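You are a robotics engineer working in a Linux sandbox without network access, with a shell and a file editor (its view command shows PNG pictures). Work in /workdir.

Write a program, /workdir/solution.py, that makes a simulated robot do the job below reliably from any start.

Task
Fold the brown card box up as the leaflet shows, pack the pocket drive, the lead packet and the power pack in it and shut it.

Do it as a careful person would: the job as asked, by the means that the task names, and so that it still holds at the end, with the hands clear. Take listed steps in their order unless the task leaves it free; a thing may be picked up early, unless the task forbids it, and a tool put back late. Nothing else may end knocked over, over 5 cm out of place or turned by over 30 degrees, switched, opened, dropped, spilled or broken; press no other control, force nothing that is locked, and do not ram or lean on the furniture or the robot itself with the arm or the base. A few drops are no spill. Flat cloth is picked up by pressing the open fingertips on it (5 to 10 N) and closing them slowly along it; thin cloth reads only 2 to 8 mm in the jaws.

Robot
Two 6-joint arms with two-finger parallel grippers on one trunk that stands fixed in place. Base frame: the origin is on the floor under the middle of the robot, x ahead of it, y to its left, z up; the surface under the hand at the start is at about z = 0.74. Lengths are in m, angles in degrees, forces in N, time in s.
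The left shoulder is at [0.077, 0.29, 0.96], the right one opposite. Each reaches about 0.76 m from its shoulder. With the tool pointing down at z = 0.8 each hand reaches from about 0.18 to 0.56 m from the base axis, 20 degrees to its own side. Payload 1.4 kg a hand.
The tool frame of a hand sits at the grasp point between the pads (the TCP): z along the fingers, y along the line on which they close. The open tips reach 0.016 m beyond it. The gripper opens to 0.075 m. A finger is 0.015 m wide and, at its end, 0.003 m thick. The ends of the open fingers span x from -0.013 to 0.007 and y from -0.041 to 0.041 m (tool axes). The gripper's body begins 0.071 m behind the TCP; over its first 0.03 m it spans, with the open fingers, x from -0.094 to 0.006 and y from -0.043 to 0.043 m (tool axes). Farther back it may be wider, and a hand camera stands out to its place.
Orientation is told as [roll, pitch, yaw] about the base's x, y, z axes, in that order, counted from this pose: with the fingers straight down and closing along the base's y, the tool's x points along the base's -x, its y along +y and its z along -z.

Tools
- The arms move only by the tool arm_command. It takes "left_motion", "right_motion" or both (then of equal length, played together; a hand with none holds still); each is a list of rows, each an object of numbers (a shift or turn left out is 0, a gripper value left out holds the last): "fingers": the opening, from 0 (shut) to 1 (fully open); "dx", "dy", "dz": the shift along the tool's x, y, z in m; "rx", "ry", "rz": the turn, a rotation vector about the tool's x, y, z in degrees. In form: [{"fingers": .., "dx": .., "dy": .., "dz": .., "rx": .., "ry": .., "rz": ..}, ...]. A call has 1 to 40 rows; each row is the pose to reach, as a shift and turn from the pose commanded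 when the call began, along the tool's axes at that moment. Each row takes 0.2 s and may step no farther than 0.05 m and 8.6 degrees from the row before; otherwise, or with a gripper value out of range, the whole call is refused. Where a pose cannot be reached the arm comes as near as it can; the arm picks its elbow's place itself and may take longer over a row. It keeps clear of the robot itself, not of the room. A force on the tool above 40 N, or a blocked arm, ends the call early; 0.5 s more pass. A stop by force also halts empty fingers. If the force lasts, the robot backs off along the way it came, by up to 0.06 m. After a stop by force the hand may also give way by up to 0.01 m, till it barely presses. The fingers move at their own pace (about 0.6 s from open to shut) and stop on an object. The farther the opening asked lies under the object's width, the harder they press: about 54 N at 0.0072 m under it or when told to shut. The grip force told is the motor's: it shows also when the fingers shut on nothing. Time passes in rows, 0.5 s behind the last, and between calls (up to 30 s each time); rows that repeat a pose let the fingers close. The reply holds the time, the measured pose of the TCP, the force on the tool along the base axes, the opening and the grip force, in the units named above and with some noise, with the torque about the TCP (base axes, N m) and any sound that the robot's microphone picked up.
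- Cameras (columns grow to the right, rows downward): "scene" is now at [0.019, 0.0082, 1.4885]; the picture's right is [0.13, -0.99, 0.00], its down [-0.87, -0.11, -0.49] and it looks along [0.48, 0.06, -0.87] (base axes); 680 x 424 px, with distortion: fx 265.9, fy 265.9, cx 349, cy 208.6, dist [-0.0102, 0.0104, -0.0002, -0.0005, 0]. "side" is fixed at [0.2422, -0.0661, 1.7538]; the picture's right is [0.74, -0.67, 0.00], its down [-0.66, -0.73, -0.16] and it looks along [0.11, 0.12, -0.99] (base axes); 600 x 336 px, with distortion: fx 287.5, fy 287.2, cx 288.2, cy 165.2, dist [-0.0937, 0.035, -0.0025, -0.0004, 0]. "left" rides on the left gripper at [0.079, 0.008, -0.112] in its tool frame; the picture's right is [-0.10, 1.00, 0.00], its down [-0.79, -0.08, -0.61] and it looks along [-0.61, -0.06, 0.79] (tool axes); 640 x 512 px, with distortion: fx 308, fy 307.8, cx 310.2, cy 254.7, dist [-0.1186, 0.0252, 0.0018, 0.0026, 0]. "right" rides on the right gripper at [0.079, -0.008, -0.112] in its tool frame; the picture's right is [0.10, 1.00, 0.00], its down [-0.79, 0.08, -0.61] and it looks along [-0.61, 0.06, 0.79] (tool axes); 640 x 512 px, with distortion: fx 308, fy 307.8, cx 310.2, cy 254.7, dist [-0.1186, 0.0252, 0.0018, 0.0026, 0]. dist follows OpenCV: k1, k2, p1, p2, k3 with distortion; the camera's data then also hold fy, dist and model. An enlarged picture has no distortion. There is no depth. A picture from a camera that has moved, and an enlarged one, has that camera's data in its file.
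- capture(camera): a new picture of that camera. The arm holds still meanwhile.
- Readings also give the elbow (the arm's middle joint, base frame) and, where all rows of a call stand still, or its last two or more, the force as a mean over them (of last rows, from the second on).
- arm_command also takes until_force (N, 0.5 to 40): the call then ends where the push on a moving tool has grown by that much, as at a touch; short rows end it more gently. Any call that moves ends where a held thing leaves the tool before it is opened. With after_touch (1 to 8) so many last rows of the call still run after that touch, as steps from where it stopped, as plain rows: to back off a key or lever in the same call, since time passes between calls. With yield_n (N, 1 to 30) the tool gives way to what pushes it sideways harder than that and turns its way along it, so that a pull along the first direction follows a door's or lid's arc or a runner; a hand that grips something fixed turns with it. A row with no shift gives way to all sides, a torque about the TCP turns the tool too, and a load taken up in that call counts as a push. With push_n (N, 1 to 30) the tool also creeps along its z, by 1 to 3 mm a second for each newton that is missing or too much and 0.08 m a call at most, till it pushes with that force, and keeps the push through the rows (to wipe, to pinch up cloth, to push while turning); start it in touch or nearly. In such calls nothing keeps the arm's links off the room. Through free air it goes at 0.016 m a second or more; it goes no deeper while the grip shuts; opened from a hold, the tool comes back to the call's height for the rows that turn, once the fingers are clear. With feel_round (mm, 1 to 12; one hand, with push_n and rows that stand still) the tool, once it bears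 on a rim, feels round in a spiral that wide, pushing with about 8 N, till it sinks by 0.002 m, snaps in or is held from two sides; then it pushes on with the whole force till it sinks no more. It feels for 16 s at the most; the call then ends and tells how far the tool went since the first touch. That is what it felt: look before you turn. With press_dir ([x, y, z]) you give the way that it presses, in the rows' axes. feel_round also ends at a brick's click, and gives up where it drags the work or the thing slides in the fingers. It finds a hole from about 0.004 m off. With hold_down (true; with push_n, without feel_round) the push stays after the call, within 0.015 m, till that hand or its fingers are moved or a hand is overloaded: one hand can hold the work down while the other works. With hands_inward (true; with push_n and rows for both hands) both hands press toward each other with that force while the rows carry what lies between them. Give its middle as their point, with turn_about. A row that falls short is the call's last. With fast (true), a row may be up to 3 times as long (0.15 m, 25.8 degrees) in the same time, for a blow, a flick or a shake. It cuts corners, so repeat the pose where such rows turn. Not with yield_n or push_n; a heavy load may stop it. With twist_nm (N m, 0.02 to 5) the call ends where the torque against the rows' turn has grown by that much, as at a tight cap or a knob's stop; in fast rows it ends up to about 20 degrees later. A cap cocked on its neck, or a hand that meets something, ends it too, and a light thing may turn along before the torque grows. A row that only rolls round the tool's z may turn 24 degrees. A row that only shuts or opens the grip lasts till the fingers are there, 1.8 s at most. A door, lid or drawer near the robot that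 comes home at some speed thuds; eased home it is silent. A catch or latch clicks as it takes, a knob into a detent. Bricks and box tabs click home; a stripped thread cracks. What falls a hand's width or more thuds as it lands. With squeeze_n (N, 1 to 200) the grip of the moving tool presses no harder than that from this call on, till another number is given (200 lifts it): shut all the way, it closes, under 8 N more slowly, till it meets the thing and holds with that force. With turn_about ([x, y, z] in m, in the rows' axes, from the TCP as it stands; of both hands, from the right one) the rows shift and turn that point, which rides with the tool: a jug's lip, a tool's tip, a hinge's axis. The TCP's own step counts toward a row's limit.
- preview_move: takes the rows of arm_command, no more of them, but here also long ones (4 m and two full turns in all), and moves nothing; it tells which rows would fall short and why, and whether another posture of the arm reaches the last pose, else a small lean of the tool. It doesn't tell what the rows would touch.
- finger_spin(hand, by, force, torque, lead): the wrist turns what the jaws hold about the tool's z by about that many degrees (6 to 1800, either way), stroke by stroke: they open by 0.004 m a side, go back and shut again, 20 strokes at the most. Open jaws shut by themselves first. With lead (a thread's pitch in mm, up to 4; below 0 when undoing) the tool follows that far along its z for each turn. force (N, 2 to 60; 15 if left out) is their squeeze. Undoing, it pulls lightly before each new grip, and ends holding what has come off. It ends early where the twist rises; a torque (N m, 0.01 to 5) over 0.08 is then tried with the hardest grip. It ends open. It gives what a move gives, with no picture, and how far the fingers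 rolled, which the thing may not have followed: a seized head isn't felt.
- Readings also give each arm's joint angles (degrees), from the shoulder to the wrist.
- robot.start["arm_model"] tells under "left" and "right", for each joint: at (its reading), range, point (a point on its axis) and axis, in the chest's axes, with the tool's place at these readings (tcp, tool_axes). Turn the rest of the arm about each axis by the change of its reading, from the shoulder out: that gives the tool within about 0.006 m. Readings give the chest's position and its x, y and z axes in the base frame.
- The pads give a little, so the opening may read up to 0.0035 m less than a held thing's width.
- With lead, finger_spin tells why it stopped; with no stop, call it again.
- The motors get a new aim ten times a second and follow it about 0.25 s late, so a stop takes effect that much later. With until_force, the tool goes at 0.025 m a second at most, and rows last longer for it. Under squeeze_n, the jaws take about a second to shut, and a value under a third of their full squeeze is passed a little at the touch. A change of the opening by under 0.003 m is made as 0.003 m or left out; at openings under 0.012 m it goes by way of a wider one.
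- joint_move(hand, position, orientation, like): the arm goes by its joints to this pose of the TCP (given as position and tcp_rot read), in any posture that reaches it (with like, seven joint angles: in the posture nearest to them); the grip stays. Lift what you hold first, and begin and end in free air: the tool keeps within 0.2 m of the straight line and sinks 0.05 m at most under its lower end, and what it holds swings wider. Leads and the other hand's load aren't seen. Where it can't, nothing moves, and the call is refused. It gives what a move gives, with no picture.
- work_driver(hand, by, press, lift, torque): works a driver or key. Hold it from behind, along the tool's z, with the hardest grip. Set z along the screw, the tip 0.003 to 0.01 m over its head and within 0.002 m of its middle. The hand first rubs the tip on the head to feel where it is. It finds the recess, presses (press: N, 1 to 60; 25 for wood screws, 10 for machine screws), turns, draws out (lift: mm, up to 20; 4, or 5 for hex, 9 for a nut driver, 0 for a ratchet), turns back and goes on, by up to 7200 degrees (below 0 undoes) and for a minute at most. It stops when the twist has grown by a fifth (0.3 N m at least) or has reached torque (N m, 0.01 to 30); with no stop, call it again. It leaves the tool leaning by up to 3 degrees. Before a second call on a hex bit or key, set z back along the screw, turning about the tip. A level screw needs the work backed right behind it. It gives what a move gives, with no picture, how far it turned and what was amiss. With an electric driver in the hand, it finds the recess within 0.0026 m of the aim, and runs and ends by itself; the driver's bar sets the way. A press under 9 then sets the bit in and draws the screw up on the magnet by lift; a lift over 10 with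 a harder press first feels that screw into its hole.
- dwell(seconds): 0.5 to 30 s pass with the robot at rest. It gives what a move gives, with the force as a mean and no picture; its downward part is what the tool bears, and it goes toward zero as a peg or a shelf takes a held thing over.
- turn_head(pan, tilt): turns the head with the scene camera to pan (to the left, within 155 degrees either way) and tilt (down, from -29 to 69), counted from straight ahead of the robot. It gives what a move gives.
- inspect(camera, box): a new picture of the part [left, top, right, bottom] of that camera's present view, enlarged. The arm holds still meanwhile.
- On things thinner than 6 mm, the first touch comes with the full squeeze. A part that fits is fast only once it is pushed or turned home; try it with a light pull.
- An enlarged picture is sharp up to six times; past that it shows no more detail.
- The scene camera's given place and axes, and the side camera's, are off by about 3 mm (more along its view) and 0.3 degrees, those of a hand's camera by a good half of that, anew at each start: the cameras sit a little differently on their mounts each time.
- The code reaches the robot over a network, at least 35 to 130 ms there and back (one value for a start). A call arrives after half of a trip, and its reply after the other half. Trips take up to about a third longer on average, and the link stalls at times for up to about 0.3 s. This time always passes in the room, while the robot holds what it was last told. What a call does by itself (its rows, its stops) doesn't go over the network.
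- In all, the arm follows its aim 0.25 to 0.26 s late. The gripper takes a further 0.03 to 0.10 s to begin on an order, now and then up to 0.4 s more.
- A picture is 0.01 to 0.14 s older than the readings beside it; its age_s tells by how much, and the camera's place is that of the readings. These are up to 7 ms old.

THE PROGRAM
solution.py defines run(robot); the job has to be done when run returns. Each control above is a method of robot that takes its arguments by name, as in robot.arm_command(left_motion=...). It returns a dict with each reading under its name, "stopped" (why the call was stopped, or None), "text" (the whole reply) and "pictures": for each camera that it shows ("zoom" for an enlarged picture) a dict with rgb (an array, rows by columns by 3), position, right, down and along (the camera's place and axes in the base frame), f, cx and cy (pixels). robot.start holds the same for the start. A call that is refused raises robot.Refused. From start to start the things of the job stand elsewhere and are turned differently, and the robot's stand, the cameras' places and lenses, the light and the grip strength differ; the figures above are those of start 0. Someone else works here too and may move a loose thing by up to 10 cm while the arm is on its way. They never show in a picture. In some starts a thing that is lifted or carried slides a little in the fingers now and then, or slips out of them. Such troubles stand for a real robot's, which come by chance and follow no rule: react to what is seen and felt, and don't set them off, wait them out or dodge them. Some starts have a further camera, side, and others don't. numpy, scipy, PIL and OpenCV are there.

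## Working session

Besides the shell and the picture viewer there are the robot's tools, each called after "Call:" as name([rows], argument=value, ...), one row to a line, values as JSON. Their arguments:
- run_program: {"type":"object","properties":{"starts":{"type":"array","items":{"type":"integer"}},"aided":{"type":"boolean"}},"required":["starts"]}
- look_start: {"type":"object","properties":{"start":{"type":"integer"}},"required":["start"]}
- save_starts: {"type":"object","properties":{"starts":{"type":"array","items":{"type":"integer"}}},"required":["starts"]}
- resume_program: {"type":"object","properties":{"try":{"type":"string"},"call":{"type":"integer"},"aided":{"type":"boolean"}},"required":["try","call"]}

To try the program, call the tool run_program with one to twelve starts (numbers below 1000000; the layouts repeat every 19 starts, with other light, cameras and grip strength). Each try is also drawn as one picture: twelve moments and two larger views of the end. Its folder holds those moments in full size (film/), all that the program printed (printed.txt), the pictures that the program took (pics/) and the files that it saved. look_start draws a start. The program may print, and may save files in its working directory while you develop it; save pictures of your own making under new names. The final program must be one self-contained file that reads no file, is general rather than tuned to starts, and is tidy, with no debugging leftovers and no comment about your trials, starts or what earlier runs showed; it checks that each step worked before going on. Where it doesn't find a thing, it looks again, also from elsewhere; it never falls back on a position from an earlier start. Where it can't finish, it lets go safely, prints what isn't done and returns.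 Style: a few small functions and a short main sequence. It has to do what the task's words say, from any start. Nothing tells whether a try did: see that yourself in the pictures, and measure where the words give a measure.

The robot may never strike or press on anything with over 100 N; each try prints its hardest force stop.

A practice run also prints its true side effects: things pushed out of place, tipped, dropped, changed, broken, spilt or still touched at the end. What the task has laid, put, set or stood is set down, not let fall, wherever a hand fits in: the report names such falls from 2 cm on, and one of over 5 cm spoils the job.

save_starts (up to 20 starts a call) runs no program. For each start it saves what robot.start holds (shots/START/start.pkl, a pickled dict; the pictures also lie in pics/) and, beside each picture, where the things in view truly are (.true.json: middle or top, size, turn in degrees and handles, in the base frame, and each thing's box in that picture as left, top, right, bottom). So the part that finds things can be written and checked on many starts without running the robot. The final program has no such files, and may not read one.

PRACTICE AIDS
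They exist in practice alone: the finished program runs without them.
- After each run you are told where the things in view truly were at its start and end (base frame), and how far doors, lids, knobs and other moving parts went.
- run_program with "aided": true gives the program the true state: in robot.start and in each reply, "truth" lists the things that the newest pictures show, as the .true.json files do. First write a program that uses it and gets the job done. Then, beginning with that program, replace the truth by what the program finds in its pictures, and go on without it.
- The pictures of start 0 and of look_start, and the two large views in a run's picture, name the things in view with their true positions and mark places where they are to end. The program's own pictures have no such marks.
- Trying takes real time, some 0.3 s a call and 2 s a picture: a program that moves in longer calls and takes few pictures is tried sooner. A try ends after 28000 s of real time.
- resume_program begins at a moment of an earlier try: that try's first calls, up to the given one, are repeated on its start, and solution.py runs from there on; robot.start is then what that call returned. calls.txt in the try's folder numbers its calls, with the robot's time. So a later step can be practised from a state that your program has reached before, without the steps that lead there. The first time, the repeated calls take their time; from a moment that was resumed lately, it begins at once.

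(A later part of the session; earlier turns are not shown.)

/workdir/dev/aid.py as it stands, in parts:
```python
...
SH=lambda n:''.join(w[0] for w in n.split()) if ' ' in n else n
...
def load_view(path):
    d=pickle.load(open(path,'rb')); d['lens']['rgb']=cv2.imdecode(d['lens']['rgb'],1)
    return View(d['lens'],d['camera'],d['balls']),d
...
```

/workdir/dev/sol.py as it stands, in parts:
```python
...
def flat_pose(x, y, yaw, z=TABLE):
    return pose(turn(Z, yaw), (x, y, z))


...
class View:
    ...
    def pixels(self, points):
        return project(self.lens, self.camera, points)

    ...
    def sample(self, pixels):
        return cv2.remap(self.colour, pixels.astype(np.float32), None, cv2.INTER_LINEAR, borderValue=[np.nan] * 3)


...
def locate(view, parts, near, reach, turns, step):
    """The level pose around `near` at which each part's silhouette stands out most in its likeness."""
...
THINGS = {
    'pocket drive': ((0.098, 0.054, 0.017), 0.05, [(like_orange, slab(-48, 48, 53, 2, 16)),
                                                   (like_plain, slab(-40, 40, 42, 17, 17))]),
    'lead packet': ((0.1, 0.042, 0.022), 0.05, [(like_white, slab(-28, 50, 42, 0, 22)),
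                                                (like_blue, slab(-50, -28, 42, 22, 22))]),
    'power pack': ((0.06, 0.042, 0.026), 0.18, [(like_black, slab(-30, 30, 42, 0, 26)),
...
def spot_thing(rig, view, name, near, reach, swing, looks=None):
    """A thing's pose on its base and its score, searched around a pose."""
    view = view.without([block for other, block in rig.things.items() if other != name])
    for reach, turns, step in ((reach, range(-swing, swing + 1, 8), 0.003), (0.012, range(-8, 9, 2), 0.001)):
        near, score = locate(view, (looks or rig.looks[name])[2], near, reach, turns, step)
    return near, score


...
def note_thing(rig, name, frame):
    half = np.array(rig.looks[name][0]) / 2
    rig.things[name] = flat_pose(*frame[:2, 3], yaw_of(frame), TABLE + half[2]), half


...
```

```bash
cd /workdir; cat dev/src/50_skills.py
```

```text
# ---------------------------------------------------------------- handling the card

ABOVE = 0.07  # the height from which the hands come down to their work
FLEX = 0.0002  # m per N that the fingertips give way unseen by the joints
PINCH = np.array([0, 0, 0.005])
SKEWS = -20, -10, 0, 10, 20


def TRACE(*a):
    pass


def rest_pose(hand):
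    return pose(turn(Z, -SIGN[hand] * 62) @ turn(Y, -33) @ DOWN, (0.3, SIGN[hand] * 0.28, 1.03))


def park(rig, *hands):
    for hand in hands:
        travel(rig, hand, rest_pose(hand))
    rig.play()
    rig.gripping = None
    for hand in rig.adrift.intersection(hands):
        rig.jump(hand, rig.aim[hand])


def back_off(rig):
    """Let go of everything and take both hands up and away, even if they are stopped on the way."""
    for widest_first in True, False, True, False:
        rig.queue, rig.adrift, rig.gripping = {hand: [] for hand in HANDS}, set(HANDS), None
        with contextlib.suppress(Setback, rig.robot.Refused):
            for width, hand in sorted(((rig.reading[f'{hand}_width'], hand) for hand in HANDS), reverse=widest_first):
                tool = rig.tool(hand)
                if np.linalg.norm(mismatch(tool, rest_pose(hand))[:3]) > 0.03:
                    rig.add(hand, tool, 0.008)
                    rig.stay(hand, 4, MAX_OPENING if width > 0.005 else 0.014)
                    rig.add(hand, raised(tool @ pose(place=-0.04 * Z), 0.02), 0.015)
                    rig.align()
            return park(rig, *HANDS)


def finger_point(opening, side):
    """The end of one finger's pad, in the tool frame."""
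    return TIP + np.multiply.outer(side * opening / 2, Y)


def set_on(tools, height):
    """The poses moved up or down until the shut fingers' lowest point is at that height."""
    finger = hand_balls(0)[:FINGER_BALLS]
    lowest = (carry(tools, finger[:, :3])[..., 2] - finger[:, 3]).min(-1)
    return pose(place=np.multiply.outer(height - lowest, Z)) @ tools


def raised(tools, height=ABOVE):
    return shifted(tools, Z * height)


def bending(box, crease, angle, step=15):
    """States from a crease's present angle on to the given one."""
    return [{**box, crease: a} for a in np.linspace(box[crease], angle, int(abs(angle - box[crease]) / step) + 2)]


def through(box, creases, *stages):
    """States from the present one through stages, each with an angle for every crease named."""
    now = [box[crease] for crease in creases]
    return [box] + [{**box, **dict(zip(creases, np.maximum(now, stage)))} for stage in stages]


def frames_of(panel, states):
    return np.array([panel_frames(state)[panel] for state in states])


def follow(rig, hand, path, forces, points=TIP, openings=None, stride=3):
    """Follow a path against about these forces, learning from the lag how hard to push."""
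    arm, extra, last = rig.arms[hand], 0 * Z, len(path) - 1
    points = np.broadcast_to(points, (len(path), 3))
    for k in list(range(len(path))) + [last]:
        force, point = forces[k] + extra, points[k]
        rig.add(hand, shifted(path[k], force * FLEX), 0.008, None if openings is None else openings[k], force, point)
        if (last - k) % stride == 0:
            rig.play()
            lag = carry(path[k], point) - carry(rig.tool(hand), point) + force * FLEX
            levers = arm.levers(rig.joints(hand), point)
            give = levers.T @ (levers / STIFFNESS[:, None]) + np.eye(3) * 0.0005
            extra = extra + 0.9 * np.linalg.solve(give, lag)
            extra *= min(1, (1.5 + 0.4 * np.linalg.norm(forces[k])) / np.linalg.norm(extra))
            TRACE('push', k, lag @ rig.place[:3, :3] * 1e3, force @ rig.place[:3, :3], rig.reading[f'{hand}_width'] * 1e3)
            if np.linalg.norm(lag) > 0.02:
                raise Setback(f'something blocks the {hand} hand')


def plan_hold(rig, hand, panel, spots, path, opening, states, push):
    """A pose in which the shut fingers press a panel down at one of the spots, clear of the other hand's path."""
    others = swept(rig, OTHER[hand], path, opening)
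    aimed = swept(rig, OTHER[hand], commanded(rig, OTHER[hand], path, push), opening)
    grid, up = orientations(45)
    frame = panel_frames(states[-1])[panel]
    middles = carry(frame, [(*spot, CARD / 2) for spot in spots])
    tools = np.concatenate([set_on(pose(grid, middle, TIP), middle[2] + CARD / 2) for middle in middles])
    touch = FRONT + ('left front ear', 'right front ear') if panel == 'wall top' else (panel,)
    taste = np.concatenate([0.5 * degrees_between(up, Z) + 8 * rank for rank in range(len(spots))])
    states = states[:1] + states[3:]
    paths = np.stack([raised(tools)] + [tools] * (len(states) - 1), 1)
    best, least = None, np.inf
    for index, cost in itertools.islice(ranked(rig, hand, paths, taste, 0, states, touch, others), 40):
        if cost > least - 3:
            break
        aims = commanded(rig, hand, [tools[index]], -25 * Z)
        cost += 100 * crowding(rig.arms[hand].balls(aims, 0)[1], {}, others=aimed)[0] ** 2
        if cost < least and allowed(rig, hand, aims):
            best, least = tools[index], cost
    return best, least


def holding(hand, panel='floor', x=0.0):
    """The panel and the spots on it where the other hand may hold the box down for this one."""
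    return panel, [(x, -SIGN[hand] * y) for y in (0, 0.025, 0.05)]


def choose(rig, hand, paths, taste, opening, states, touch, held=None, others=None, push=None):
    """The number of the best path for one hand, and if asked for a pose in which the other holds the box down."""
    best, hold, least, tried = None, None, np.inf, []
    for index, cost in ranked(rig, hand, paths, taste, opening, states, touch, others):
        if cost + 10 > least or len(tried) > 7:
            break
        if (all((paths[index, 1, :3, :3] * rotation).sum() < 2.9 for rotation in tried)
                and allowed(rig, hand, commanded(rig, hand, paths[index, -2:0:-2], push))):
            tried.append(paths[index, 1, :3, :3])
            tool, extra = plan_hold(rig, OTHER[hand], *held, paths[index], opening, states, push) if held else (None, 0)
            if cost + extra < least:
                best, hold, least = index, tool, cost + extra
    if best is None:
        raise Setback(f'the hands have no clear way to the {touch[0]}')
    rig.effort = max(rig.effort, least)
    TRACE('plan', rig, hand, touch[0], least, paths[best], hold)
    return best, hold


def line_up(rig, hand, start, opening, hold, force=22):
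    """Bring one hand to the start of its path while the other presses the box down."""
    travel(rig, OTHER[hand], raised(hold), 0)
    travel(rig, hand, start, opening)
    if force:
        press(rig, OTHER[hand], hold, force)


def press(rig, hand, hold, force=22):
    rig.add(hand, raised(hold, 0.008), 0.02)
    rig.add(hand, [raised(hold, 0.001), hold], 0.004, force=[0 * Z, -force * Z])
    rig.stay(OTHER[hand], len(rig.queue[hand]) - len(rig.queue[OTHER[hand]]) - 5)


def lift_off(rig, hand, hold):
    rig.align()
    rig.add(hand, hold, 0.01)
    rig.add(hand, raised(hold), 0.025)


def plan_pry(rig, hand, ear, spot, normal, angle):
    """The path on which the lowest corner of one pad leans on a flat ear's edge and lifts it by friction."""
    opening, outward = 0.04, rig.place[:3, :3] @ unit((*normal, 0))
    along = np.cross(outward, Z)
    states = [{**rig.box, ear: a} for a in [0] * 3 + list(np.linspace(0, angle, 7))]
    frames = frames_of(ear, states)
    paths, taste, points = [], [], []
    for side, lean, tilt, sense in itertools.product((1, -1), (7, 15), range(10, 46, 5), (1, -1)):
        rotation = (turn(Z, -12 * sense) @ turn(along, -lean) @ turn(outward, tilt * sense)
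                    @ np.array([-side * along, side * outward, -Z]).T)
        point = finger_point(opening, side) - X * 0.005 * np.sign(rotation[2, 0])
        edge = carry(frames, (*spot, 0.0))
        edge[:3] += np.outer((0.007, 0.007, 0.005), outward) + np.outer((ABOVE, 0.007, 0), Z)
        paths.append(np.concatenate([pose(rotation, edge, point), [pose(rotation, edge[-1] + outward * 0.025, point)]]))
        taste.append(0.6 * abs(tilt - 15) + 3 * (lean - 7))
        points.append(point)
    paths = np.array(paths)
    paths = np.concatenate([paths, raised(paths[:, -1:], 0.04)], 1)
    best, hold = choose(rig, hand, paths, np.array(taste), opening, states + [rig.box] * 2, (ear,), holding(hand),
                        push=-7.5 * outward)
    return paths[best], hold, points[best], frames[:, :3, :3] @ unit((*normal, 0)), frames[:, :3, 2]


def pry(rig, hand, ear, spot, normal, angle):
    """Lift a flat ear by its edge; if the pad slips off early, set it on again with another push."""
    path, hold, point, outward, upward = plan_pry(rig, hand, ear, spot, normal, angle)
    line_up(rig, hand, path[0], 0.04, hold)
    for push in 7.5, 9, 6, 10:
        rig.add(hand, path[1], 0.02)
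        rig.play()
        rig.add(OTHER[hand], hold, 0.002, force=0.5 * push * outward[3] - 22 * Z)
        rig.add(hand, path[[2, 3, 3, 3, 3, 3]], 0.008, point=point,
                force=-np.outer((0, 0.5, 1, 1, 1, 1), push * outward[3]) - np.outer((3, 3, 3, 2, 1, 0.5), Z))
        forces = np.array([[0.5], [1.1]] + [[1.5]] * 4) * upward[4:] - np.linspace(push, 7, 6)[:, None] * outward[4:]
        rig.add(hand, path[4], 0.003, point=point, force=forces[0])
        rig.add(hand, path[5:7], 0.006, point=point, force=forces[1:3])
        rig.play()
        lag = np.linalg.norm(carry(rig.tool(hand), point) - carry(path[6], point))
        TRACE('pry', push, lag * 1e3)
        if lag < 0.011:
            rig.add(hand, path[7:10], 0.006, point=point, force=forces[3:])
            rig.stay(hand, 2)
            break
        rig.add(hand, raised(path[1], 0.02), 0.02)
    rig.add(hand, path[10:], 0.02)
    lift_off(rig, OTHER[hand], hold)
    park(rig, hand, OTHER[hand])


def overlap(panel, frame, tools):
    """How far each ball of the shut fingers reaches through a panel from below, and how far from its crease."""
    _, point, axis, outline = PANELS[panel]
    finger, rim = hand_balls(0)[:FINGER_BALLS], ConvexHull(outline).equations
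    local, radii = carry(inv(frame) @ tools, finger[:, :3]), finger[:, 3]
    beyond = np.maximum((local[..., :2] @ rim[:, :2].T + rim[:, 2]).max(-1), 0)
    depths = np.where(beyond < radii, local[..., 2] + np.sqrt(np.abs(radii ** 2 - beyond ** 2)), -0.01)
    return depths, np.abs((local - point) @ np.cross(axis, Z))


def deepest(panel, frame, poses, count):
    """For each candidate, the greatest share from 0 to 1 at which its pose stays clear under a panel."""
    shares = np.zeros(count)
    for step in 0.5 ** np.arange(1, 6):
        shares += step * (overlap(panel, frame, poses(shares + step))[0].max(-1) < 0.0005)
    return shares


def under_edge(panel, frame, rotations, edge, outward, depth=0.011):
    """Poses with the fingertips hooked under a panel's edge, how steeply they stand to it, and their lever."""
    def hooked(shares):
        slopes = np.radians(128 * (1 - shares))
        reach = np.outer(np.cos(slopes), outward) + np.outer(np.sin(slopes), Z)
        tools = pose(rotations, carry(frame, np.r_[edge, 0] - depth * reach), TIP)
        tools[:, 2, 3] = np.maximum(tools[:, 2, 3], set_on(tools, TABLE + 0.0015)[:, 2, 3])
        return tools

    shares = deepest(panel, frame, hooked, len(rotations))
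    tools = hooked(shares)
    depths, levers = overlap(panel, frame, tools)
    lever = np.where(depths > depths.max(-1, keepdims=True) - 0.002, levers, 1).min(-1)
    return tools, np.where(carry(inv(frame) @ tools, TIP)[:, 2] < 0, 128 * (1 - shares), 180), lever


def under_raised(panel, frame, floor, rotations, edge, outward):
    """Poses with the fingertips on the table under a raised panel, and how far under it they get (0 to 1)."""
    def planted(shares):
        spots = carry(floor, np.r_[edge, 0] - np.outer(shares, 0.02 * outward))
        return set_on(pose(rotations, spots, TIP), TABLE + 0.0015)

    shares = deepest(panel, frame, planted, len(rotations))
    return planted(shares), shares


def plan_fold(rig, hand, panel, edges, states, held, touch, sprung):
    """The path on which the shut fingers get under a panel at one of the edges and push it through the states."""
    grid, up = orientations()
    frames, paths, taste, pushes = frames_of(panel, states), [], [], []
    for edge, outward in edges:
        outward = unit((*outward, 0))
        near = (up @ frames[0, :3, :3] @ outward > -0.4) & (rig.arms[hand].inverse(
            pose(grid, carry(frames[0], (*edge, 0)), TIP))[1] > 0)
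        hooks = [under_edge(panel, frame, grid[near], edge, outward) for frame in frames]
        steps, slopes, levers = map(np.array, zip(*hooks))
        cost = 0.3 * degrees_between(up[near], Z) + 0.006 * (slopes ** 2).mean(0) + 2 / np.maximum(levers.min(0), 0.01)
        if sprung:
            steps[0], shares = under_raised(panel, frames[0], rig.place, grid[near], edge, outward)
            awkward = 60 * (1 - shares) + 3 * np.maximum(slopes[0] - 60, 0)
            cost += np.where((shares > 0.4) & (slopes[0] < 75), awkward, np.inf)
        level = unit(frames[0, :3, :3] @ (outward if sprung else outward - Z) * (1, 1, 0))
        outside = shifted(steps[0], 0.03 * level + 0.006 * Z if sprung else 0.018 * level)
        away = shifted(steps[-1], -0.018 * frames[-1, :3, 2])
        paths.append(np.stack([raised(outside), outside, *steps, away, raised(away)], 1))
        taste.append(np.where((slopes[0] > 105) | (slopes[1:].max(0) > 95), np.inf, cost))
        pushes.append(frames[:, :3, 2] - np.clip(slopes.T / 40 - 1, 0, 1)[..., None] * (frames[:, :3, :3] @ outward))
    paths, states = np.concatenate(paths), states[:1] * 2 + states + states[-1:] * 2
    best, hold = choose(rig, hand, paths, np.concatenate(taste) - 45, 0, states, (panel, *touch), held)
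    return paths[best], hold, np.concatenate(pushes)[best]


def fold(rig, hand, panel, edges, states, forces, dwell=4, held=None, touch=(), sprung=False):
    """Push a panel through the states, with a first and a last force, and let the crease set.

    A sprung panel stands off the table until it is held down, so the fingers get under it first."""
    path, hold, pushes = plan_fold(rig, hand, panel, edges, states, held or holding(hand), touch, sprung)
    line_up(rig, hand, path[0], 0, hold, 0 if sprung else 22)
    rig.add(hand, path[1], 0.02)
    rig.add(hand, path[2], 0.008)
    if sprung:
        rig.add(hand, raised(path[2], -0.003), 0.003, force=-8 * Z)
        rig.align()
        high, flat = frames_of(held[0], states[:2])
        rig.add(OTHER[hand], pose(hold[:3, :3], carry(high @ inv(flat) @ hold, TIP) + 0.006 * Z, TIP), 0.02)
        rig.add(OTHER[hand], raised(hold, 0.008), 0.007)
        press(rig, OTHER[hand], hold)
        rig.align()
    pushes = pushes[1:] * np.linspace(*forces, len(pushes) - 1)[:, None]
    follow(rig, hand, path[3:-2], pushes, stride=1 if sprung else 3)
< truncated lines 295-487 >
...th[2:-1], 0.008, force=np.outer(np.linspace(3, 7, len(path) - 3), -Z), point=PINCH)
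    rig.add(hand, shifted(path[-2], -force * FLEX * Z), 0.005, force=-force * Z, point=PINCH)
    rig.play()


def bear_down(rig, hand, tool, *forces):
    for force in forces:
        rig.add(hand, tool, 0.004, force=-force * Z)
    rig.stay(hand, 2)


def seat_tabs(rig, hand, grip, seat):
    """Press on the rolled wall while the hand round it drags it down with an ever lighter squeeze, until it clicks."""
    presser, clicks = OTHER[hand], rig.clicks
    travel(rig, presser, raised(seat, 0.03), 0)
    rig.add(presser, raised(seat, 0.005), 0.012)
    for force in 26, 30, 33:
        rig.stay(hand, 6, 0)
        rig.align()
        bear_down(rig, presser, seat, 0, 8, 15, force)
        bear_down(rig, hand, grip, 0, 8, 16)
        rig.play()
        for squeeze in 25, 15, 10, 6:
            rig.stay(hand, 4, 0)
            rig.play(squeeze_n=squeeze)
            TRACE('push', squeeze)
        rig.stay(hand, 3, 0.016)
        rig.add(hand, grip, 0.006)
        rig.play(squeeze_n=50)
        TRACE('rolled', rig.reading[f'{hand}_width'] * 1e3, rig.clicks)
        bear_down(rig, presser, seat, 15)
        if rig.clicks > clicks:
            break
    return rig.clicks > clicks


def roll_over(rig, hand):
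    """Roll the front wall over the ears while the other hand keeps its side upright, and seat its tabs."""
    holder, stages = OTHER[hand], roll_stages(rig.box)
    path, openings, points = plan_roll(rig, hand, stages)
    hold = plan_upright(rig, holder, swept(rig, hand, path, 0.03))
    seat = plan_seat(rig, holder, -0.067, (0.04, 0.055, 0.07, 0.085), swept(rig, hand, path[-2:], 0.02))
    press_upright(rig, holder, hold)
    TRACE('push', 'held')
    travel(rig, hand, path[0], openings[0])
    rig.add(hand, path[1], 0.012)
    follow(rig, hand, path[2:-2], stages[1:, 3:5] @ rig.place[:3, (0, 2)].T, points[1:], openings[1:], 1)
    rig.add(hand, path[-2], 0.005, 0.012)
    for rise in 0, 0.001, 0.003, 0.005, 0.005:
        rig.add(hand, raised(path[-2], rise))
        rig.stay(hand, 7, 0)
        rig.play(squeeze_n=50)
        TRACE('rolled', rig.reading[f'{hand}_width'] * 1e3, rig.clicks)
        if rig.reading[f'{hand}_width'] < 0.012:
            break
    else:
        raise Setback('something is caught in the front wall')
    rig.set_box({**rig.box, **TRAY})
    let_go(rig, holder, hold[-2])
    felt = rig.place[:3, 0] * (carry(inv(rig.place) @ rig.tool(hand), TIP)[0] + 0.0705) * 0.7
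    seat = shifted(seat, felt)
    seated = seat_tabs(rig, hand, raised(path[-2], 0.003), seat)
    rig.stay(hand, 3, 0.025 if seated else 0.06)
    rig.add(hand, path[-1], 0.015)
    lift_off(rig, holder, seat)
    park(rig, hand, holder)


def press_home(rig, hand, x, force):
    """Press straight down on the box's top."""
    top = plan_seat(rig, hand, x, (0, 0.02, 0.04))
    travel(rig, hand, raised(top, 0.03), 0)
    rig.add(hand, raised(top, 0.005), 0.008)
    bear_down(rig, hand, top, *np.linspace(0, force, 5), force)
    rig.play()
    TRACE('push', 'top')
    bear_down(rig, hand, top, force / 2, 0)
    rig.add(hand, [raised(top, 0.01), raised(top)], 0.02)
    park(rig, hand)


# Stages of shutting: the angles of back wall, lid and flap, the push backward and upward, the hand's lean
# backward, how far from the lid's edge the far finger pushes and the opening (mm).
SHUT = np.array([(0, 0, 0, 0, 0, 25, 18, 70), (65, 7, 0, -1.2, 0.6, 20, 22, 70), (80, 9, 0, -1.5, 0, 15, 28, 70),
                 (90, 12, 0, -2, -0.5, 12, 34, 70), (90, 28, 0, -2, -1, 10, 38, 74), (90, 44, 0, -1.7, -1.7, 8, 40, 74),
                 (90, 58, 0, -1.5, -2, 0, 42, 74), (90, 70, 0, -1.3, -2.2, -14, 42, 74),
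                 (90, 70, 90, 2, -2, -15, 42, 52), (90, 70, 110, 1.5, -2, -16, 42, 41),
                 (90, 75, 108, 1, -2.5, -18, 42, 42), (90, 79, 104, 1, -3, -17, 42, 43),
                 (90, 80, 95, 0, -5, -2, 42, 48), (90, 81, 95, 0, -5, 0, 42, 74), (90, 89, 90, 0, -7, 0, 40, 74)])


def plan_shut(rig, hand):
    """The path on which the far finger swings the lid down and the near one tucks the flap in."""
    states = through(rig.box, ('back wall', 'lid', 'flap'), *SHUT[1:, :3])
    sides, across, leans = np.array(list(itertools.product((1, -1), (0, 0.02, 0.04), range(-10, 41, 10)))).T
    steps = []
    for state, (*_, tilt, depth, opening) in zip(states, SHUT):
        rotations = rig.place[:3, :3] @ turn(Y, tilt) @ turn(X, -SIGN[hand] * leans) @ turn(Z, -90 * sides) @ DOWN
        slant = np.radians(max(90 - tilt - state['back wall'] - state['lid'], 0))
        tips = 0.2537 * X - depth / 1000 * (np.cos(slant) * X + np.sin(slant) * Z) + np.outer(across, SIGN[hand] * Y)
        steps.append(pose(rotations, carry(panel_frames(state)['lid'], tips), finger_point(opening / 1000, sides)))
    outside = shifted(steps[0], 0.015 * rig.place[:3, 0])
    paths = np.stack([raised(outside), outside, *steps[1:], raised(steps[-1])], 1)
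    best, hold = choose(rig, hand, paths, 0.4 * np.abs(leans) + 500 * across, 0.074, states[:1] + states + states[-1:],
                        ('lid', 'flap', *FRONT, 'left front ear', 'right front ear'),
                        ('wall top', [(-0.119, -SIGN[hand] * y) for y in (0.086, 0.075, 0.05)]))
    return paths[best], hold, finger_point(SHUT[:, 7] / 1000, sides[best])


def shut(rig, hand):
    """Swing the lid down and tuck its flap in, while the other hand holds the front wall."""
    path, hold, points = plan_shut(rig, hand)
    line_up(rig, hand, path[0], 0.07, hold, 25)
    rig.add(hand, path[1], 0.015)
    rig.play(squeeze_n=40)
    TRACE('push', 'held')
    follow(rig, hand, path[2:-1], SHUT[1:, 3:5] @ rig.place[:3, (0, 2)].T, points[1:], SHUT[1:, 7] / 1000, 1)
    rig.add(hand, path[-2], 0.005)
    rig.add(hand, path[-1], 0.012)
    lift_off(rig, OTHER[hand], hold)
    park(rig, hand, OTHER[hand])


# ---------------------------------------------------------------- handling the things

def finger_room(rig, grasp, width):
    """The gap between the fingers round a thing and the box's upright sides or what is packed."""
    blocks, finger = obstacles(rig, rig.box), hand_balls(width)[:FINGER_BALLS]
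    near = [*rig.packed, 'left side', 'right side'] if latched(rig.box) else []
    gaps = [block_distance(carry(grasp, finger[:, :3]), blocks[name]) - finger[:, 3] for name in near]
    return np.min(gaps, initial=1)


def plan_carry(rig, name, goals, into_box):
    """The hand, the grip's width and the tool poses to take a thing up and set it down at one of the goals."""
    (frame, half), lift = rig.things[name], 0.056 if into_box else 0.015
    paths, taste, widths = [], [], []
    x, y, _ = carry(inv(rig.place), frame[:3, 3])
    beside_wall = carry(rig.place, (np.clip(x, -0.12, 0) * (abs(y) < 0.12), np.clip(y, -0.16, 0.16), 0))
    for yaw, pitch, height in itertools.product(range(0, 360, 90), range(-50, 51, 5), (0.006, 0.012)):
        width = 2 * half[0 if yaw % 180 else 1]
        if width < MAX_OPENING - 0.012 and height < half[2]:
            grasp = set_on(frame @ pose(turn(Z, yaw) @ turn(Y, pitch) @ DOWN, point=(0, 0, 0.008)), TABLE + height)
            awkward = (0.8 * abs(pitch) + 1000 * (width - 2 * half[1]) + 25 * (height > 0.01)
                       + 10000 * max(0.006 - finger_room(rig, grasp, width), 0))
            for (rank, goal), half_turn in itertools.product(enumerate(goals), (0, 180)):
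                drop = goal @ pose(turn(Z, half_turn), Z * half[2]) @ inv(frame) @ grasp
                entry = shifted(drop, (beside_wall - goal[:3, 3]) * into_box)
                paths.append([raised(grasp), grasp, *raised(np.array([grasp, entry, drop]), lift), drop, raised(drop)])
                swing = np.degrees(np.linalg.norm(mismatch(drop, grasp)[3:]))
                taste.append(awkward + 0.1 * swing + 3 * rank)
                widths.append(width)
    paths, plans = np.array(paths), []
    for hand, width in itertools.product(HANDS, set(widths)):
        choices = ranked(rig, hand, paths, np.where(np.array(widths) == width, taste, np.inf), width + 0.005,
                         touch=(name, 'left side', 'right side'))
        plans += [(cost, hand, width, paths[best]) for best, cost in itertools.islice(choices, 1)]
    if not plans:
        raise Setback(f'no hand has a clear way to the {name}')
    cost, *plan = min(plans, key=lambda plan: plan[0])
    rig.effort = max(rig.effort, cost)
    TRACE('plan', rig, plan[0], name, cost, plan[2][3:], None)
    return plan


def drag(rig, name, shift):
    """Slide a thing over the table with the shut fingertips pressed on its top."""
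    (frame, half), (grid, up) = rig.things[name], orientations()
    hand = 'left' if frame[1, 3] > np.mean(rig.mat[2:]) else 'right'
    tools = set_on(pose(grid, frame[:3, 3] + 0.35 * half[1] * unit(shift), TIP), TABLE + 2 * half[2] - 0.003)
    paths = np.stack([raised(tools, 0.04), tools, shifted(tools, shift), shifted(tools, shift + 0.04 * Z)], 1)
    path = paths[choose(rig, hand, paths, degrees_between(up, Z), 0, [rig.box] * 4, (name,), push=-5 * Z)[0]]
    travel(rig, hand, path[0], 0)
    press(rig, hand, path[1], 5)
    rig.add(hand, path[[1, 2, 2]], 0.005, force=[2 * unit(shift) - 5 * Z] * 2 + [0 * Z])
    rig.add(hand, path[3], 0.015)
    note_thing(rig, name, shifted(frame, shift))
    park(rig, hand)


def view_from_above(rig, hand, name):
    """Hold a hand's camera over a thing's last known place and take a picture."""
    mount, frame, ray = rig.arms[hand].mount, footing(rig, name), np.array([0, -0.13, 0.25])
    tools = pose(orientations(45)[0], frame[:3, 3], carry(mount, ray))
    taste = 3 * degrees_between((tools @ mount)[:, :3, :3] @ ray, -Z)
    best, _ = choose(rig, hand, np.stack([tools] * 3, 1), taste, MAX_OPENING, [rig.box] * 3, (name,))
    travel(rig, hand, tools[best], MAX_OPENING)
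    rig.play()
    view = take_view(rig, hand, square(frame, 0.17))
    park(rig, hand)
    return view


def find_fallen(rig, hand, name):
    """See how a thing has landed; unless it lies flat, tip it over, away from the nearest wall."""
    for _ in range(4):
        view, found = view_from_above(rig, hand, name), []
        for looks in THINGS[name], *tumbled(name):
            frame, score = spot_thing(rig, view, name, footing(rig, name), 0.13, 180, looks)
            found.append((score / looks[1], frame, looks))
        sureness, frame, looks = max(found, key=lambda one: one[0])
        TRACE('fallen', np.array([one[0] for one in found]), carry(inv(rig.place), frame[:3, 3]) * 1e3, yaw_of(inv(rig.place) @ frame))
        rig.looks[name] = looks if sureness > 1 else THINGS[name]
        if sureness > 1:
            note_thing(rig, name, frame)
        if rig.looks[name][0][2] == THINGS[name][0][2]:
            return
        within = (np.abs(carry(inv(rig.place), frame[:3, 3])[:2]) < (0.07, 0.095)).all()
        away = (frame - rig.place)[:3, 3] * (-1 if within else 1)
        drag(rig, name, 0.035 * frame[:3, 1] * np.sign(away @ frame[:3, 1]))


def look_down(rig, hand, name, expected, sureness):
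    """See a thing from close above; return the motion that takes it from where it was expected, if it is there."""
    frame, score = spot_thing(rig, take_view(rig, hand, square(expected, 0.09, 0.03)), name, expected, 0.02, 16)
    TRACE('thing', rig, name, hand, score, frame, expected)
    if score > sureness * rig.looks[name][1] and np.linalg.norm(frame[:3, 3] - expected[:3, 3]) < 0.015:
        return frame @ inv(expected)
    return None


def lower(rig, hand, tool):
    """Go down to a pose in stages, and no farther than to anything in the way."""
    for height in 0.028, 0.018, 0.008, 0:
        if rig.tool(hand)[2, 3] > tool[2, 3] + height + 0.004 or not height:
            rig.add(hand, raised(tool, height), 0.012)
            rig.play()
            if height and rig.tool(hand)[2, 3] > tool[2, 3] + height + 0.004:
                raise Setback(f'something is under the {hand} hand')


def holds(rig, hand, width):
    return abs(rig.reading[f'{hand}_width'] - width) < 0.006


def take_up(rig, hand, name, width, path):
    """Grip a thing at the start of a path, which is corrected by what the hand sees on the way."""
    travel(rig, hand, path[0], min(width + np.clip(2 * finger_room(rig, path[1], width), 0.008, 0.025), MAX_OPENING))
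    for height in ABOVE, 0.03:
        rig.add(hand, raised(path[1], height), 0.015)
        rig.play()
        change = look_down(rig, hand, name, footing(rig, name), 0.5)
        if change is None:
            raise Setback(f'the {name} has moved')
        path[:3] = change @ path[:3]
        note_thing(rig, name, change @ footing(rig, name))
    lower(rig, hand, path[1])
    rig.stay(hand, 5, 0)
    rig.play(squeeze_n=12)
    rig.gripping = hand
    TRACE('grip', name, width * 1e3, rig.reading[f'{hand}_width'] * 1e3)


def carry_over(rig, hand, name, width, path, into_box):
    """Carry a gripped thing down to its goal, allowing for its slide in the fingers and the box's on the mat."""
    in_hand, place = inv(path[1]) @ footing(rig, name), rig.place
    for tools in path[2], path[3:5]:
        if holds(rig, hand, width):
            rig.add(hand, tools, 0.02)
            rig.play()
    if not holds(rig, hand, width):
        raise Setback(f'the {name} is not in the fingers')
    goal, tool = path[5] @ in_hand, path[5]
    if into_box:
        slide = look_down(rig, hand, name, path[4] @ in_hand, 1)
        in_hand = in_hand if slide is None else inv(path[4]) @ slide @ path[4] @ in_hand
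        observe(rig)
        if np.linalg.norm(mismatch(rig.place, place) * (1, 1, 1, 0, 0, 0.1)) > 0.025:
            raise Setback('the box has moved')
        goal = rig.place @ inv(place) @ goal
        tool = goal @ inv(in_hand)
        rig.add(hand, raised(tool, path[4][2, 3] - tool[2, 3]), 0.012)
    lower(rig, hand, tool)
    note_thing(rig, name, goal)
    return tool


def set_down(rig, hand, tool, width):
    rig.add(hand, tool, 0.012)
    rig.stay(hand, 1)
    rig.stay(hand, 4, width + 0.006)
    rig.add(hand, raised(tool), 0.02)
    park(rig, hand)


def move_thing(rig, name, goals, into_box=False):
    """Take a thing up and set it down at a goal; if it can't get there, put it back or see where it fell."""
    hand, width, path = plan_carry(rig, name, goals, into_box)
    take_up(rig, hand, name, width, path)
    try:
        tool = carry_over(rig, hand, name, width, path, into_box)
    except Setback:
        rig.gripping, now = None, rig.tool(hand)
        rig.stay(hand, 5, 0)
        rig.play()
        if holds(rig, hand, width):
            rig.add(hand, [raised(now, path[2][2, 3] - now[2, 3]), path[3], path[2]], 0.015)
            set_down(rig, hand, path[1], width)
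        elif into_box:
            note_thing(rig, name, now @ inv(path[1]) @ footing(rig, name))
            back_off(rig)
            find_fallen(rig, hand, name)
        raise
    set_down(rig, hand, tool, width)
```

```bash
cd /workdir; cat > /tmp/pp.py <<'E'
import sys,glob,pickle,re; sys.path.insert(0,'/workdir/dev')
from aid import *
import sol
class R: pass
def parts_of(view,name,frame):
    return [round(float(locate(view,[p],frame,0.002,[0],0.001)[1]),2) for p in THINGS[name][2]]
for d in sorted(glob.glob('runs/089_*')+glob.glob('runs/079_*')+glob.glob('runs/074_*')):
    vs=sorted(glob.glob(d+'/view_*.pkl'))
    if len(vs)<4: continue
    view,info=load_view(vs[3])
    log=open(d+'/log.txt').read()
    mat=np.array([float(x) for x in re.search(r'mat \[(.*?)\]',log).group(1).split()])/1e3
    middle=flat_pose(np.mean(mat[:2]),np.mean(mat[2:]),0)
    rig=R(); rig.things={}; rig.looks=dict(THINGS); out=d[5:]+' '
    for name in THINGS:
        f,s=spot_thing(rig,view,name,middle,0.36,180); note_thing(rig,name,f)
        out+=f'{SH(name)} {s:.2f} {parts_of(view,name,f)} '
    # false best with all masked
    for name in THINGS:
        r2=R(); r2.looks=rig.looks; r2.things={k+'x':v for k,v in rig.things.items()}
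        out+=f' F{spot_thing(r2,view,name,middle,0.36,180)[1]:.2f}'
    r2.things={'x':rig.things['power pack']}
    out+=f' Fd{spot_thing(r2,view,"power pack",middle,0.36,180)[1]:.2f}'
    f=rig.things['power pack'][0]; px=view.pixels(f[:3,3]+Z*0.013)
    c=view.sample((px+np.mgrid[-7:8,-7:8].T)); b=c[...,0]
    print(out,'col',np.round(np.median(c.reshape(-1,3),0),2).tolist(),flush=True)
E
OMP_NUM_THREADS=1 python /tmp/pp.py
```

```text
074_start47 pd 0.18 [0.29, 0.64] lp 0.34 [0.52, 0.67] pp 0.43 [0.88, 0.49]  F0.00 F0.10 F0.03 Fd0.13 col [-0.3100000023841858, 0.15000000596046448, -0.09000000357627869]
074_start48 pd 0.23 [0.32, 0.71] lp 0.44 [0.67, 0.66] pp 0.45 [0.88, 0.53]  F0.00 F0.10 F0.03 Fd0.14 col [-0.28999999165534973, 0.14000000059604645, -0.07999999821186066]
074_start49 pd 0.27 [0.36, 0.76] lp 0.52 [0.73, 0.72] pp 0.48 [0.87, 0.56]  F0.00 F0.10 F0.04 Fd0.24 col [-0.2199999988079071, 0.1899999976158142, -0.09000000357627869]
074_start50 pd 0.19 [0.32, 0.6] lp 0.49 [0.7, 0.7] pp 0.46 [0.88, 0.53]  F0.00 F0.10 F0.02 Fd0.13 col [-0.15000000596046448, 0.17000000178813934, -0.07999999821186066]
074_start51 pd 0.21 [0.31, 0.69] lp 0.40 [0.66, 0.61] pp 0.21 [0.67, 0.32]  F0.00 F0.12 F0.00 Fd0.04 col [-0.27000001072883606, 0.1599999964237213, -0.07999999821186066]
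074_start52 pd 0.25 [0.33, 0.73] lp 0.49 [0.78, 0.64] pp 0.32 [0.73, 0.44]  F0.00 F0.06 F0.02 Fd0.04 col [-0.10999999940395355, 0.1599999964237213, -0.10000000149011612]
074_start53 pd 0.21 [0.31, 0.66] lp 0.45 [0.68, 0.66] pp 0.24 [0.73, 0.34]  F0.00 F0.06 F0.03 Fd0.22 col [-0.5299999713897705, 0.1599999964237213, -0.07999999821186066]
074_start54 pd 0.20 [0.32, 0.64] lp 0.43 [0.66, 0.63] pp 0.37 [0.83, 0.46]  F0.00 F0.11 F0.04 Fd0.10 col [-0.28999999165534973, 0.1599999964237213, -0.07999999821186066]
074_start55 pd 0.19 [0.25, 0.77] lp 0.46 [0.71, 0.65] pp 0.45 [0.84, 0.53]  F0.00 F0.08 F0.08 Fd0.08 col [-0.2199999988079071, 0.18000000715255737, -0.10000000149011612]
074_start56 pd 0.19 [0.27, 0.69] lp 0.27 [0.47, 0.59] pp 0.26 [0.72, 0.37]  F0.00 F0.10 F0.01 Fd0.06 col [-0.27000001072883606, 0.15000000596046448, -0.07999999821186066]
074_start58 pd 0.17 [0.24, 0.69] lp 0.31 [0.47, 0.66] pp 0.32 [0.81, 0.4]  F0.00 F0.09 F0.02 Fd0.12 col [-0.20999999344348907, 0.12999999523162842, -0.07999999821186066]
079_start60 pd 0.17 [0.23, 0.76] lp 0.37 [0.57, 0.66] pp 0.28 [0.76, 0.38]  F0.00 F0.09 F0.03 Fd0.21 col [-0.28999999165534973, 0.12999999523162842, -0.07999999821186066]
079_start61 pd 0.26 [0.34, 0.76] lp 0.43 [0.67, 0.63] pp 0.47 [0.84, 0.56]  F0.00 F0.10 F0.04 Fd0.25 col [-0.3100000023841858, 0.1599999964237213, -0.10000000149011612]
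079_start62 pd 0.25 [0.36, 0.69] lp 0.54 [0.77, 0.7] pp 0.46 [0.86, 0.55]  F0.00 F0.10 F0.05 Fd0.26 col [-0.25999999046325684, 0.18000000715255737, -0.07999999821186066]
079_start63 pd 0.22 [0.32, 0.67] lp 0.51 [0.77, 0.69] pp 0.37 [0.83, 0.45]  F0.00 F0.10 F0.04 Fd0.09 col [-0.47999998927116394, 0.15000000596046448, -0.09000000357627869]
079_start64 pd 0.22 [0.34, 0.67] lp 0.50 [0.68, 0.75] pp 0.49 [0.88, 0.56]  F0.00 F0.13 F0.04 Fd0.15 col [-0.4000000059604645, 0.15000000596046448, -0.09000000357627869]
079_start65 pd 0.19 [0.34, 0.57] lp 0.51 [0.76, 0.68] pp 0.33 [0.72, 0.46]  F0.00 F0.07 F0.04 Fd0.04 col [-0.10000000149011612, 0.18000000715255737, -0.07000000029802322]
079_start66 pd 0.14 [0.23, 0.59] lp 0.31 [0.49, 0.64] pp 0.38 [0.87, 0.45]  F0.00 F0.10 F0.02 Fd0.10 col [-0.3100000023841858, 0.14000000059604645, -0.07999999821186066]
079_start67 pd 0.21 [0.31, 0.67] lp 0.36 [0.67, 0.54] pp 0.17 [0.65, 0.25]  F0.00 F0.08 F0.02 Fd0.10 col [-0.07999999821186066, 0.15000000596046448, -0.07999999821186066]
079_start68 pd 0.23 [0.32, 0.71] lp 0.44 [0.72, 0.62] pp 0.37 [0.75, 0.49]  F0.00 F0.08 F0.03 Fd0.14 col [-0.11999999731779099, 0.18000000715255737, -0.09000000357627869]
079_start69 pd 0.24 [0.32, 0.73] lp 0.44 [0.69, 0.64] pp 0.39 [0.83, 0.48]  F0.00 F0.09 F0.04 Fd0.14 col [-0.09000000357627869, 0.17000000178813934, -0.10999999940395355]
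089_start70 pd 0.23 [0.3, 0.77] lp 0.44 [0.67, 0.68] pp 0.37 [0.77, 0.5]  F0.00 F0.10 F0.02 Fd0.06 col [-0.27000001072883606, 0.1599999964237213, -0.07999999821186066]
089_start71 pd 0.24 [0.34, 0.7] lp 0.44 [0.75, 0.6] pp 0.27 [0.68, 0.4]  F0.00 F0.05 F0.03 Fd0.04 col [-0.10999999940395355, 0.18000000715255737, -0.09000000357627869]
089_start72 pd 0.23 [0.31, 0.75] lp 0.41 [0.69, 0.61] pp 0.29 [0.68, 0.44]  F0.00 F0.00 F0.04 Fd0.21 col [-0.4399999976158142, 0.20000000298023224, -0.09000000357627869]
089_start73 pd 0.23 [0.32, 0.7] lp 0.39 [0.66, 0.58] pp 0.18 [0.65, 0.27]  F0.00 F0.09 F0.02 Fd0.05 col [-0.18000000715255737, 0.1599999964237213, -0.10000000149011612]
089_start74 pd 0.21 [0.28, 0.76] lp 0.45 [0.7, 0.64] pp 0.38 [0.8, 0.48]  F0.00 F0.07 F0.08 Fd0.08 col [-0.11999999731779099, 0.1599999964237213, -0.10000000149011612]
089_start75 pd 0.16 [0.22, 0.73] lp 0.30 [0.45, 0.68] pp 0.43 [0.87, 0.51]  F0.00 F0.10 F0.03 Fd0.12 col [-0.38999998569488525, 0.12999999523162842, -0.07999999821186066]
089_start76 pd 0.24 [0.34, 0.71] lp 0.40 [0.69, 0.58] pp 0.40 [0.79, 0.53]  F0.00 F0.06 F0.02 Fd0.20 col [-0.14000000059604645, 0.15000000596046448, -0.09000000357627869]
089_start77 pd 0.24 [0.34, 0.72] lp 0.31 [0.5, 0.63] pp 0.35 [0.8, 0.44]  F0.00 F0.08 F0.04 Fd0.13 col [-0.20000000298023224, 0.18000000715255737, -0.10000000149011612]
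```

```bash
cd /workdir; grep -B8 -A8 Setback runs/089_start70/log.txt | cut -c1-220; for s in 74 77; do echo; grep -B4 -A8 Setback runs/089_start$s/log.txt | cut -c1-160; done; for n in "thing lead packet" "thing pocket drive"; do grep -h "$n" runs/079_*/log.txt runs/089_*/log.txt | awk '{print $5}' | sort | head -8 | tr '\n' ' '; echo; done; for n in lp pd; do grep -h "look $n" runs/079_*/log.txt runs/089_*/log.txt | awk '{print $3}' | sort | head -14 | tr '\n' ' '; echo; done
```

```text
  plan r rbe 51 up -38,-28 cam -92,21 tip 108,-107,26 | up 5,34 cam -98,-17 tip 0,0,3
139 SEEN 0.94 lbe=91 rbe=89 rs=81 at [418.9  94.1] 9.2
139 STEP right front ear fold_ear 0 t=310
  plan r rfe 20 up -36,-11 cam 63,-77 tip -120,-113,19 | up 17,-3 cam -33,-95 tip 0,0,3
stop right row 9 (row 9: the arm would meet the other arm; short by 0.01 m and 0.0 degrees) [array([363.4,  38.2, 929.7])] [array([ 74.1, -65.4,  15. ])] [[-4.3, 2.0, 3.9], [-1.1, -2.0, -1.4]]
stop right row 2 (row 2: the arm would meet the other arm; short by 0.006 m and 0.0 degrees) [array([363.6,  37.7, 930.5])] [array([ 74.1, -65.4,  15.1])] [[-4.2, 1.3, 4.4], [-0.1, -1.2, -0.4]]
stop right row 2 (row 2: the arm would meet the other arm; short by 0.004 m and 0.0 degrees) [array([363.5,  37.7, 930.5])] [array([ 74.1, -65.4,  15.1])] [[-3.8, 2.1, 4.1], [-0.1, -0.2, -0.5]]
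stop right row 3 (row 3: the arm would meet the other arm; short by 0.004 m and 0.0 degrees) [array([363.5,  37.6, 930.5])] [array([ 74.1, -65.4,  15.1])] [[-3.5, 0.8, 3.7], [0.2, -0.3, -1.7]]
Setback: a hand was stopped: row 3 (row 3: the arm would meet the other arm; short by 0.004 m and 0.0 degrees)
stop right row 6 (row 6: the arm would meet the other arm; short by 0.015 m and 0.0 degrees) [array([363.6,  37.4, 931.1])] [array([ 74. , -65.6,  15. ])] [[-2.7, 0.7, 4.4], [0.5, 1.8, -0.4]]
stop right row 1 (row 1: the arm would meet the other arm; short by 0.005 m and 0.0 degrees) [array([363.6,  37.4, 931.1])] [array([ 74. , -65.6,  15. ])] [[-3.1, 1.3, 5.0], [1.4, 1.7, 1.2]]
stop right row 2 (row 2: the arm would meet the other arm; short by 0.003 m and 0.0 degrees) [array([363.6,  37.4, 931.1])] [array([ 74. , -65.6,  15. ])] [[-2.4, 0.7, 4.1], [1.0, 2.3, 0.4]]
stop right row 4 (row 4: the arm would meet the other arm; short by 0.004 m and 0.0 degrees) [array([363.6,  37.4, 931.1])] [array([ 74. , -65.6,  15. ])] [[-2.0, 0.3, 5.4], [1.2, 0.9, 0.0]]
159 SEEN 0.92 lbe=90 rbe=89 rfe=73 rs=75 at [421.5  93.5] 9.2
159 STEP left side raise_side 0 t=363
  plan l lbe 42 up 0,68 cam 0,73 tip 71,109,30 | up -54,-24 cam 60,-78 tip 0,0,4
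170 SEEN 0.92 lbe=89 ls=48 rbe=89 rfe=73 rs=76 at [422.5  89.6] 7.4

314 STEP pocket drive pack 0 t=883
  plan r pd 12 up -9,0 cam -100,0 tip 8,-50,8 | False
  look pd 0.26 [0. 2.] 0
  look pd 0.01 [-9. 16.] 16
Setback: the pocket drive has moved
324 SEEN 0.76 bw=38 flap=65 fw=90 iw=92 lbe=90 lfe=90 ls=90 lw=86 rbe=87 rfe=90 rs=90 rw=83 wt=87 at [384.8 -27.5] 48.0
  thing pocket drive True 0.25 [ 535.7 -228.4] 178
325 STEP pocket drive pack 1 t=899
  plan r pd 13 up -17,0 cam -98,0 tip 8,-50,9 | False
  look pd 0.24 [2.9 2.1] 2
  look pd 0.21 [1. 1.] -2
grip pocket drive 54.0 54.0
  look pd 0.18 [-0.7 -0.7] -0

292 STEP lead packet pack 0 t=841
  plan r lp 17 up -26,0 cam -97,0 tip 9,56,9 | False
  look lp 0.46 [-5.  1.] 2
  look lp 0.00 [-23.5 -13.2] 2
Setback: the lead packet has moved
302 SEEN 0.76 bw=36 flap=58 fw=90 iw=92 lbe=88 lfe=90 ls=90 lw=92 lid=4 rbe=87 rfe=90 rs=90 rw=86 wt=87 at [384.8 -30. ] 48.2
  thing lead packet True 0.17 [ 651.3 -263.7] -2
303 STEP lead packet pack 1 t=858
  plan r lp 20 up -23,25 cam 84,54 tip -37,-301,19 | False
308 SEEN 0.76 bw=36 flap=58 fw=90 iw=92 lbe=88 lfe=90 ls=90 lw=93 lid=3 rbe=86 rfe=90 rs=90 rw=86 wt=87 at [384.7 -30.1] 48.2
  thing lead packet True 0.20 [ 595.5 -262. ] 0
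309 STEP lead packet pack 2 t=881
  plan r lp 25 up -42,0 cam -91,0 tip 10,56,9 | False
0.17 0.20 0.26 0.27 0.27 0.27 0.28 0.28 
0.14 0.15 0.15 0.16 0.17 0.17 0.17 0.17 
0.00 0.00 0.03 0.06 0.06 0.07 0.08 0.11 0.18 0.22 0.24 0.25 0.25 0.26 
0.01 0.15 0.16 0.16 0.16 0.18 0.18 0.19 0.19 0.20 0.20 0.20 0.20 0.20 
```

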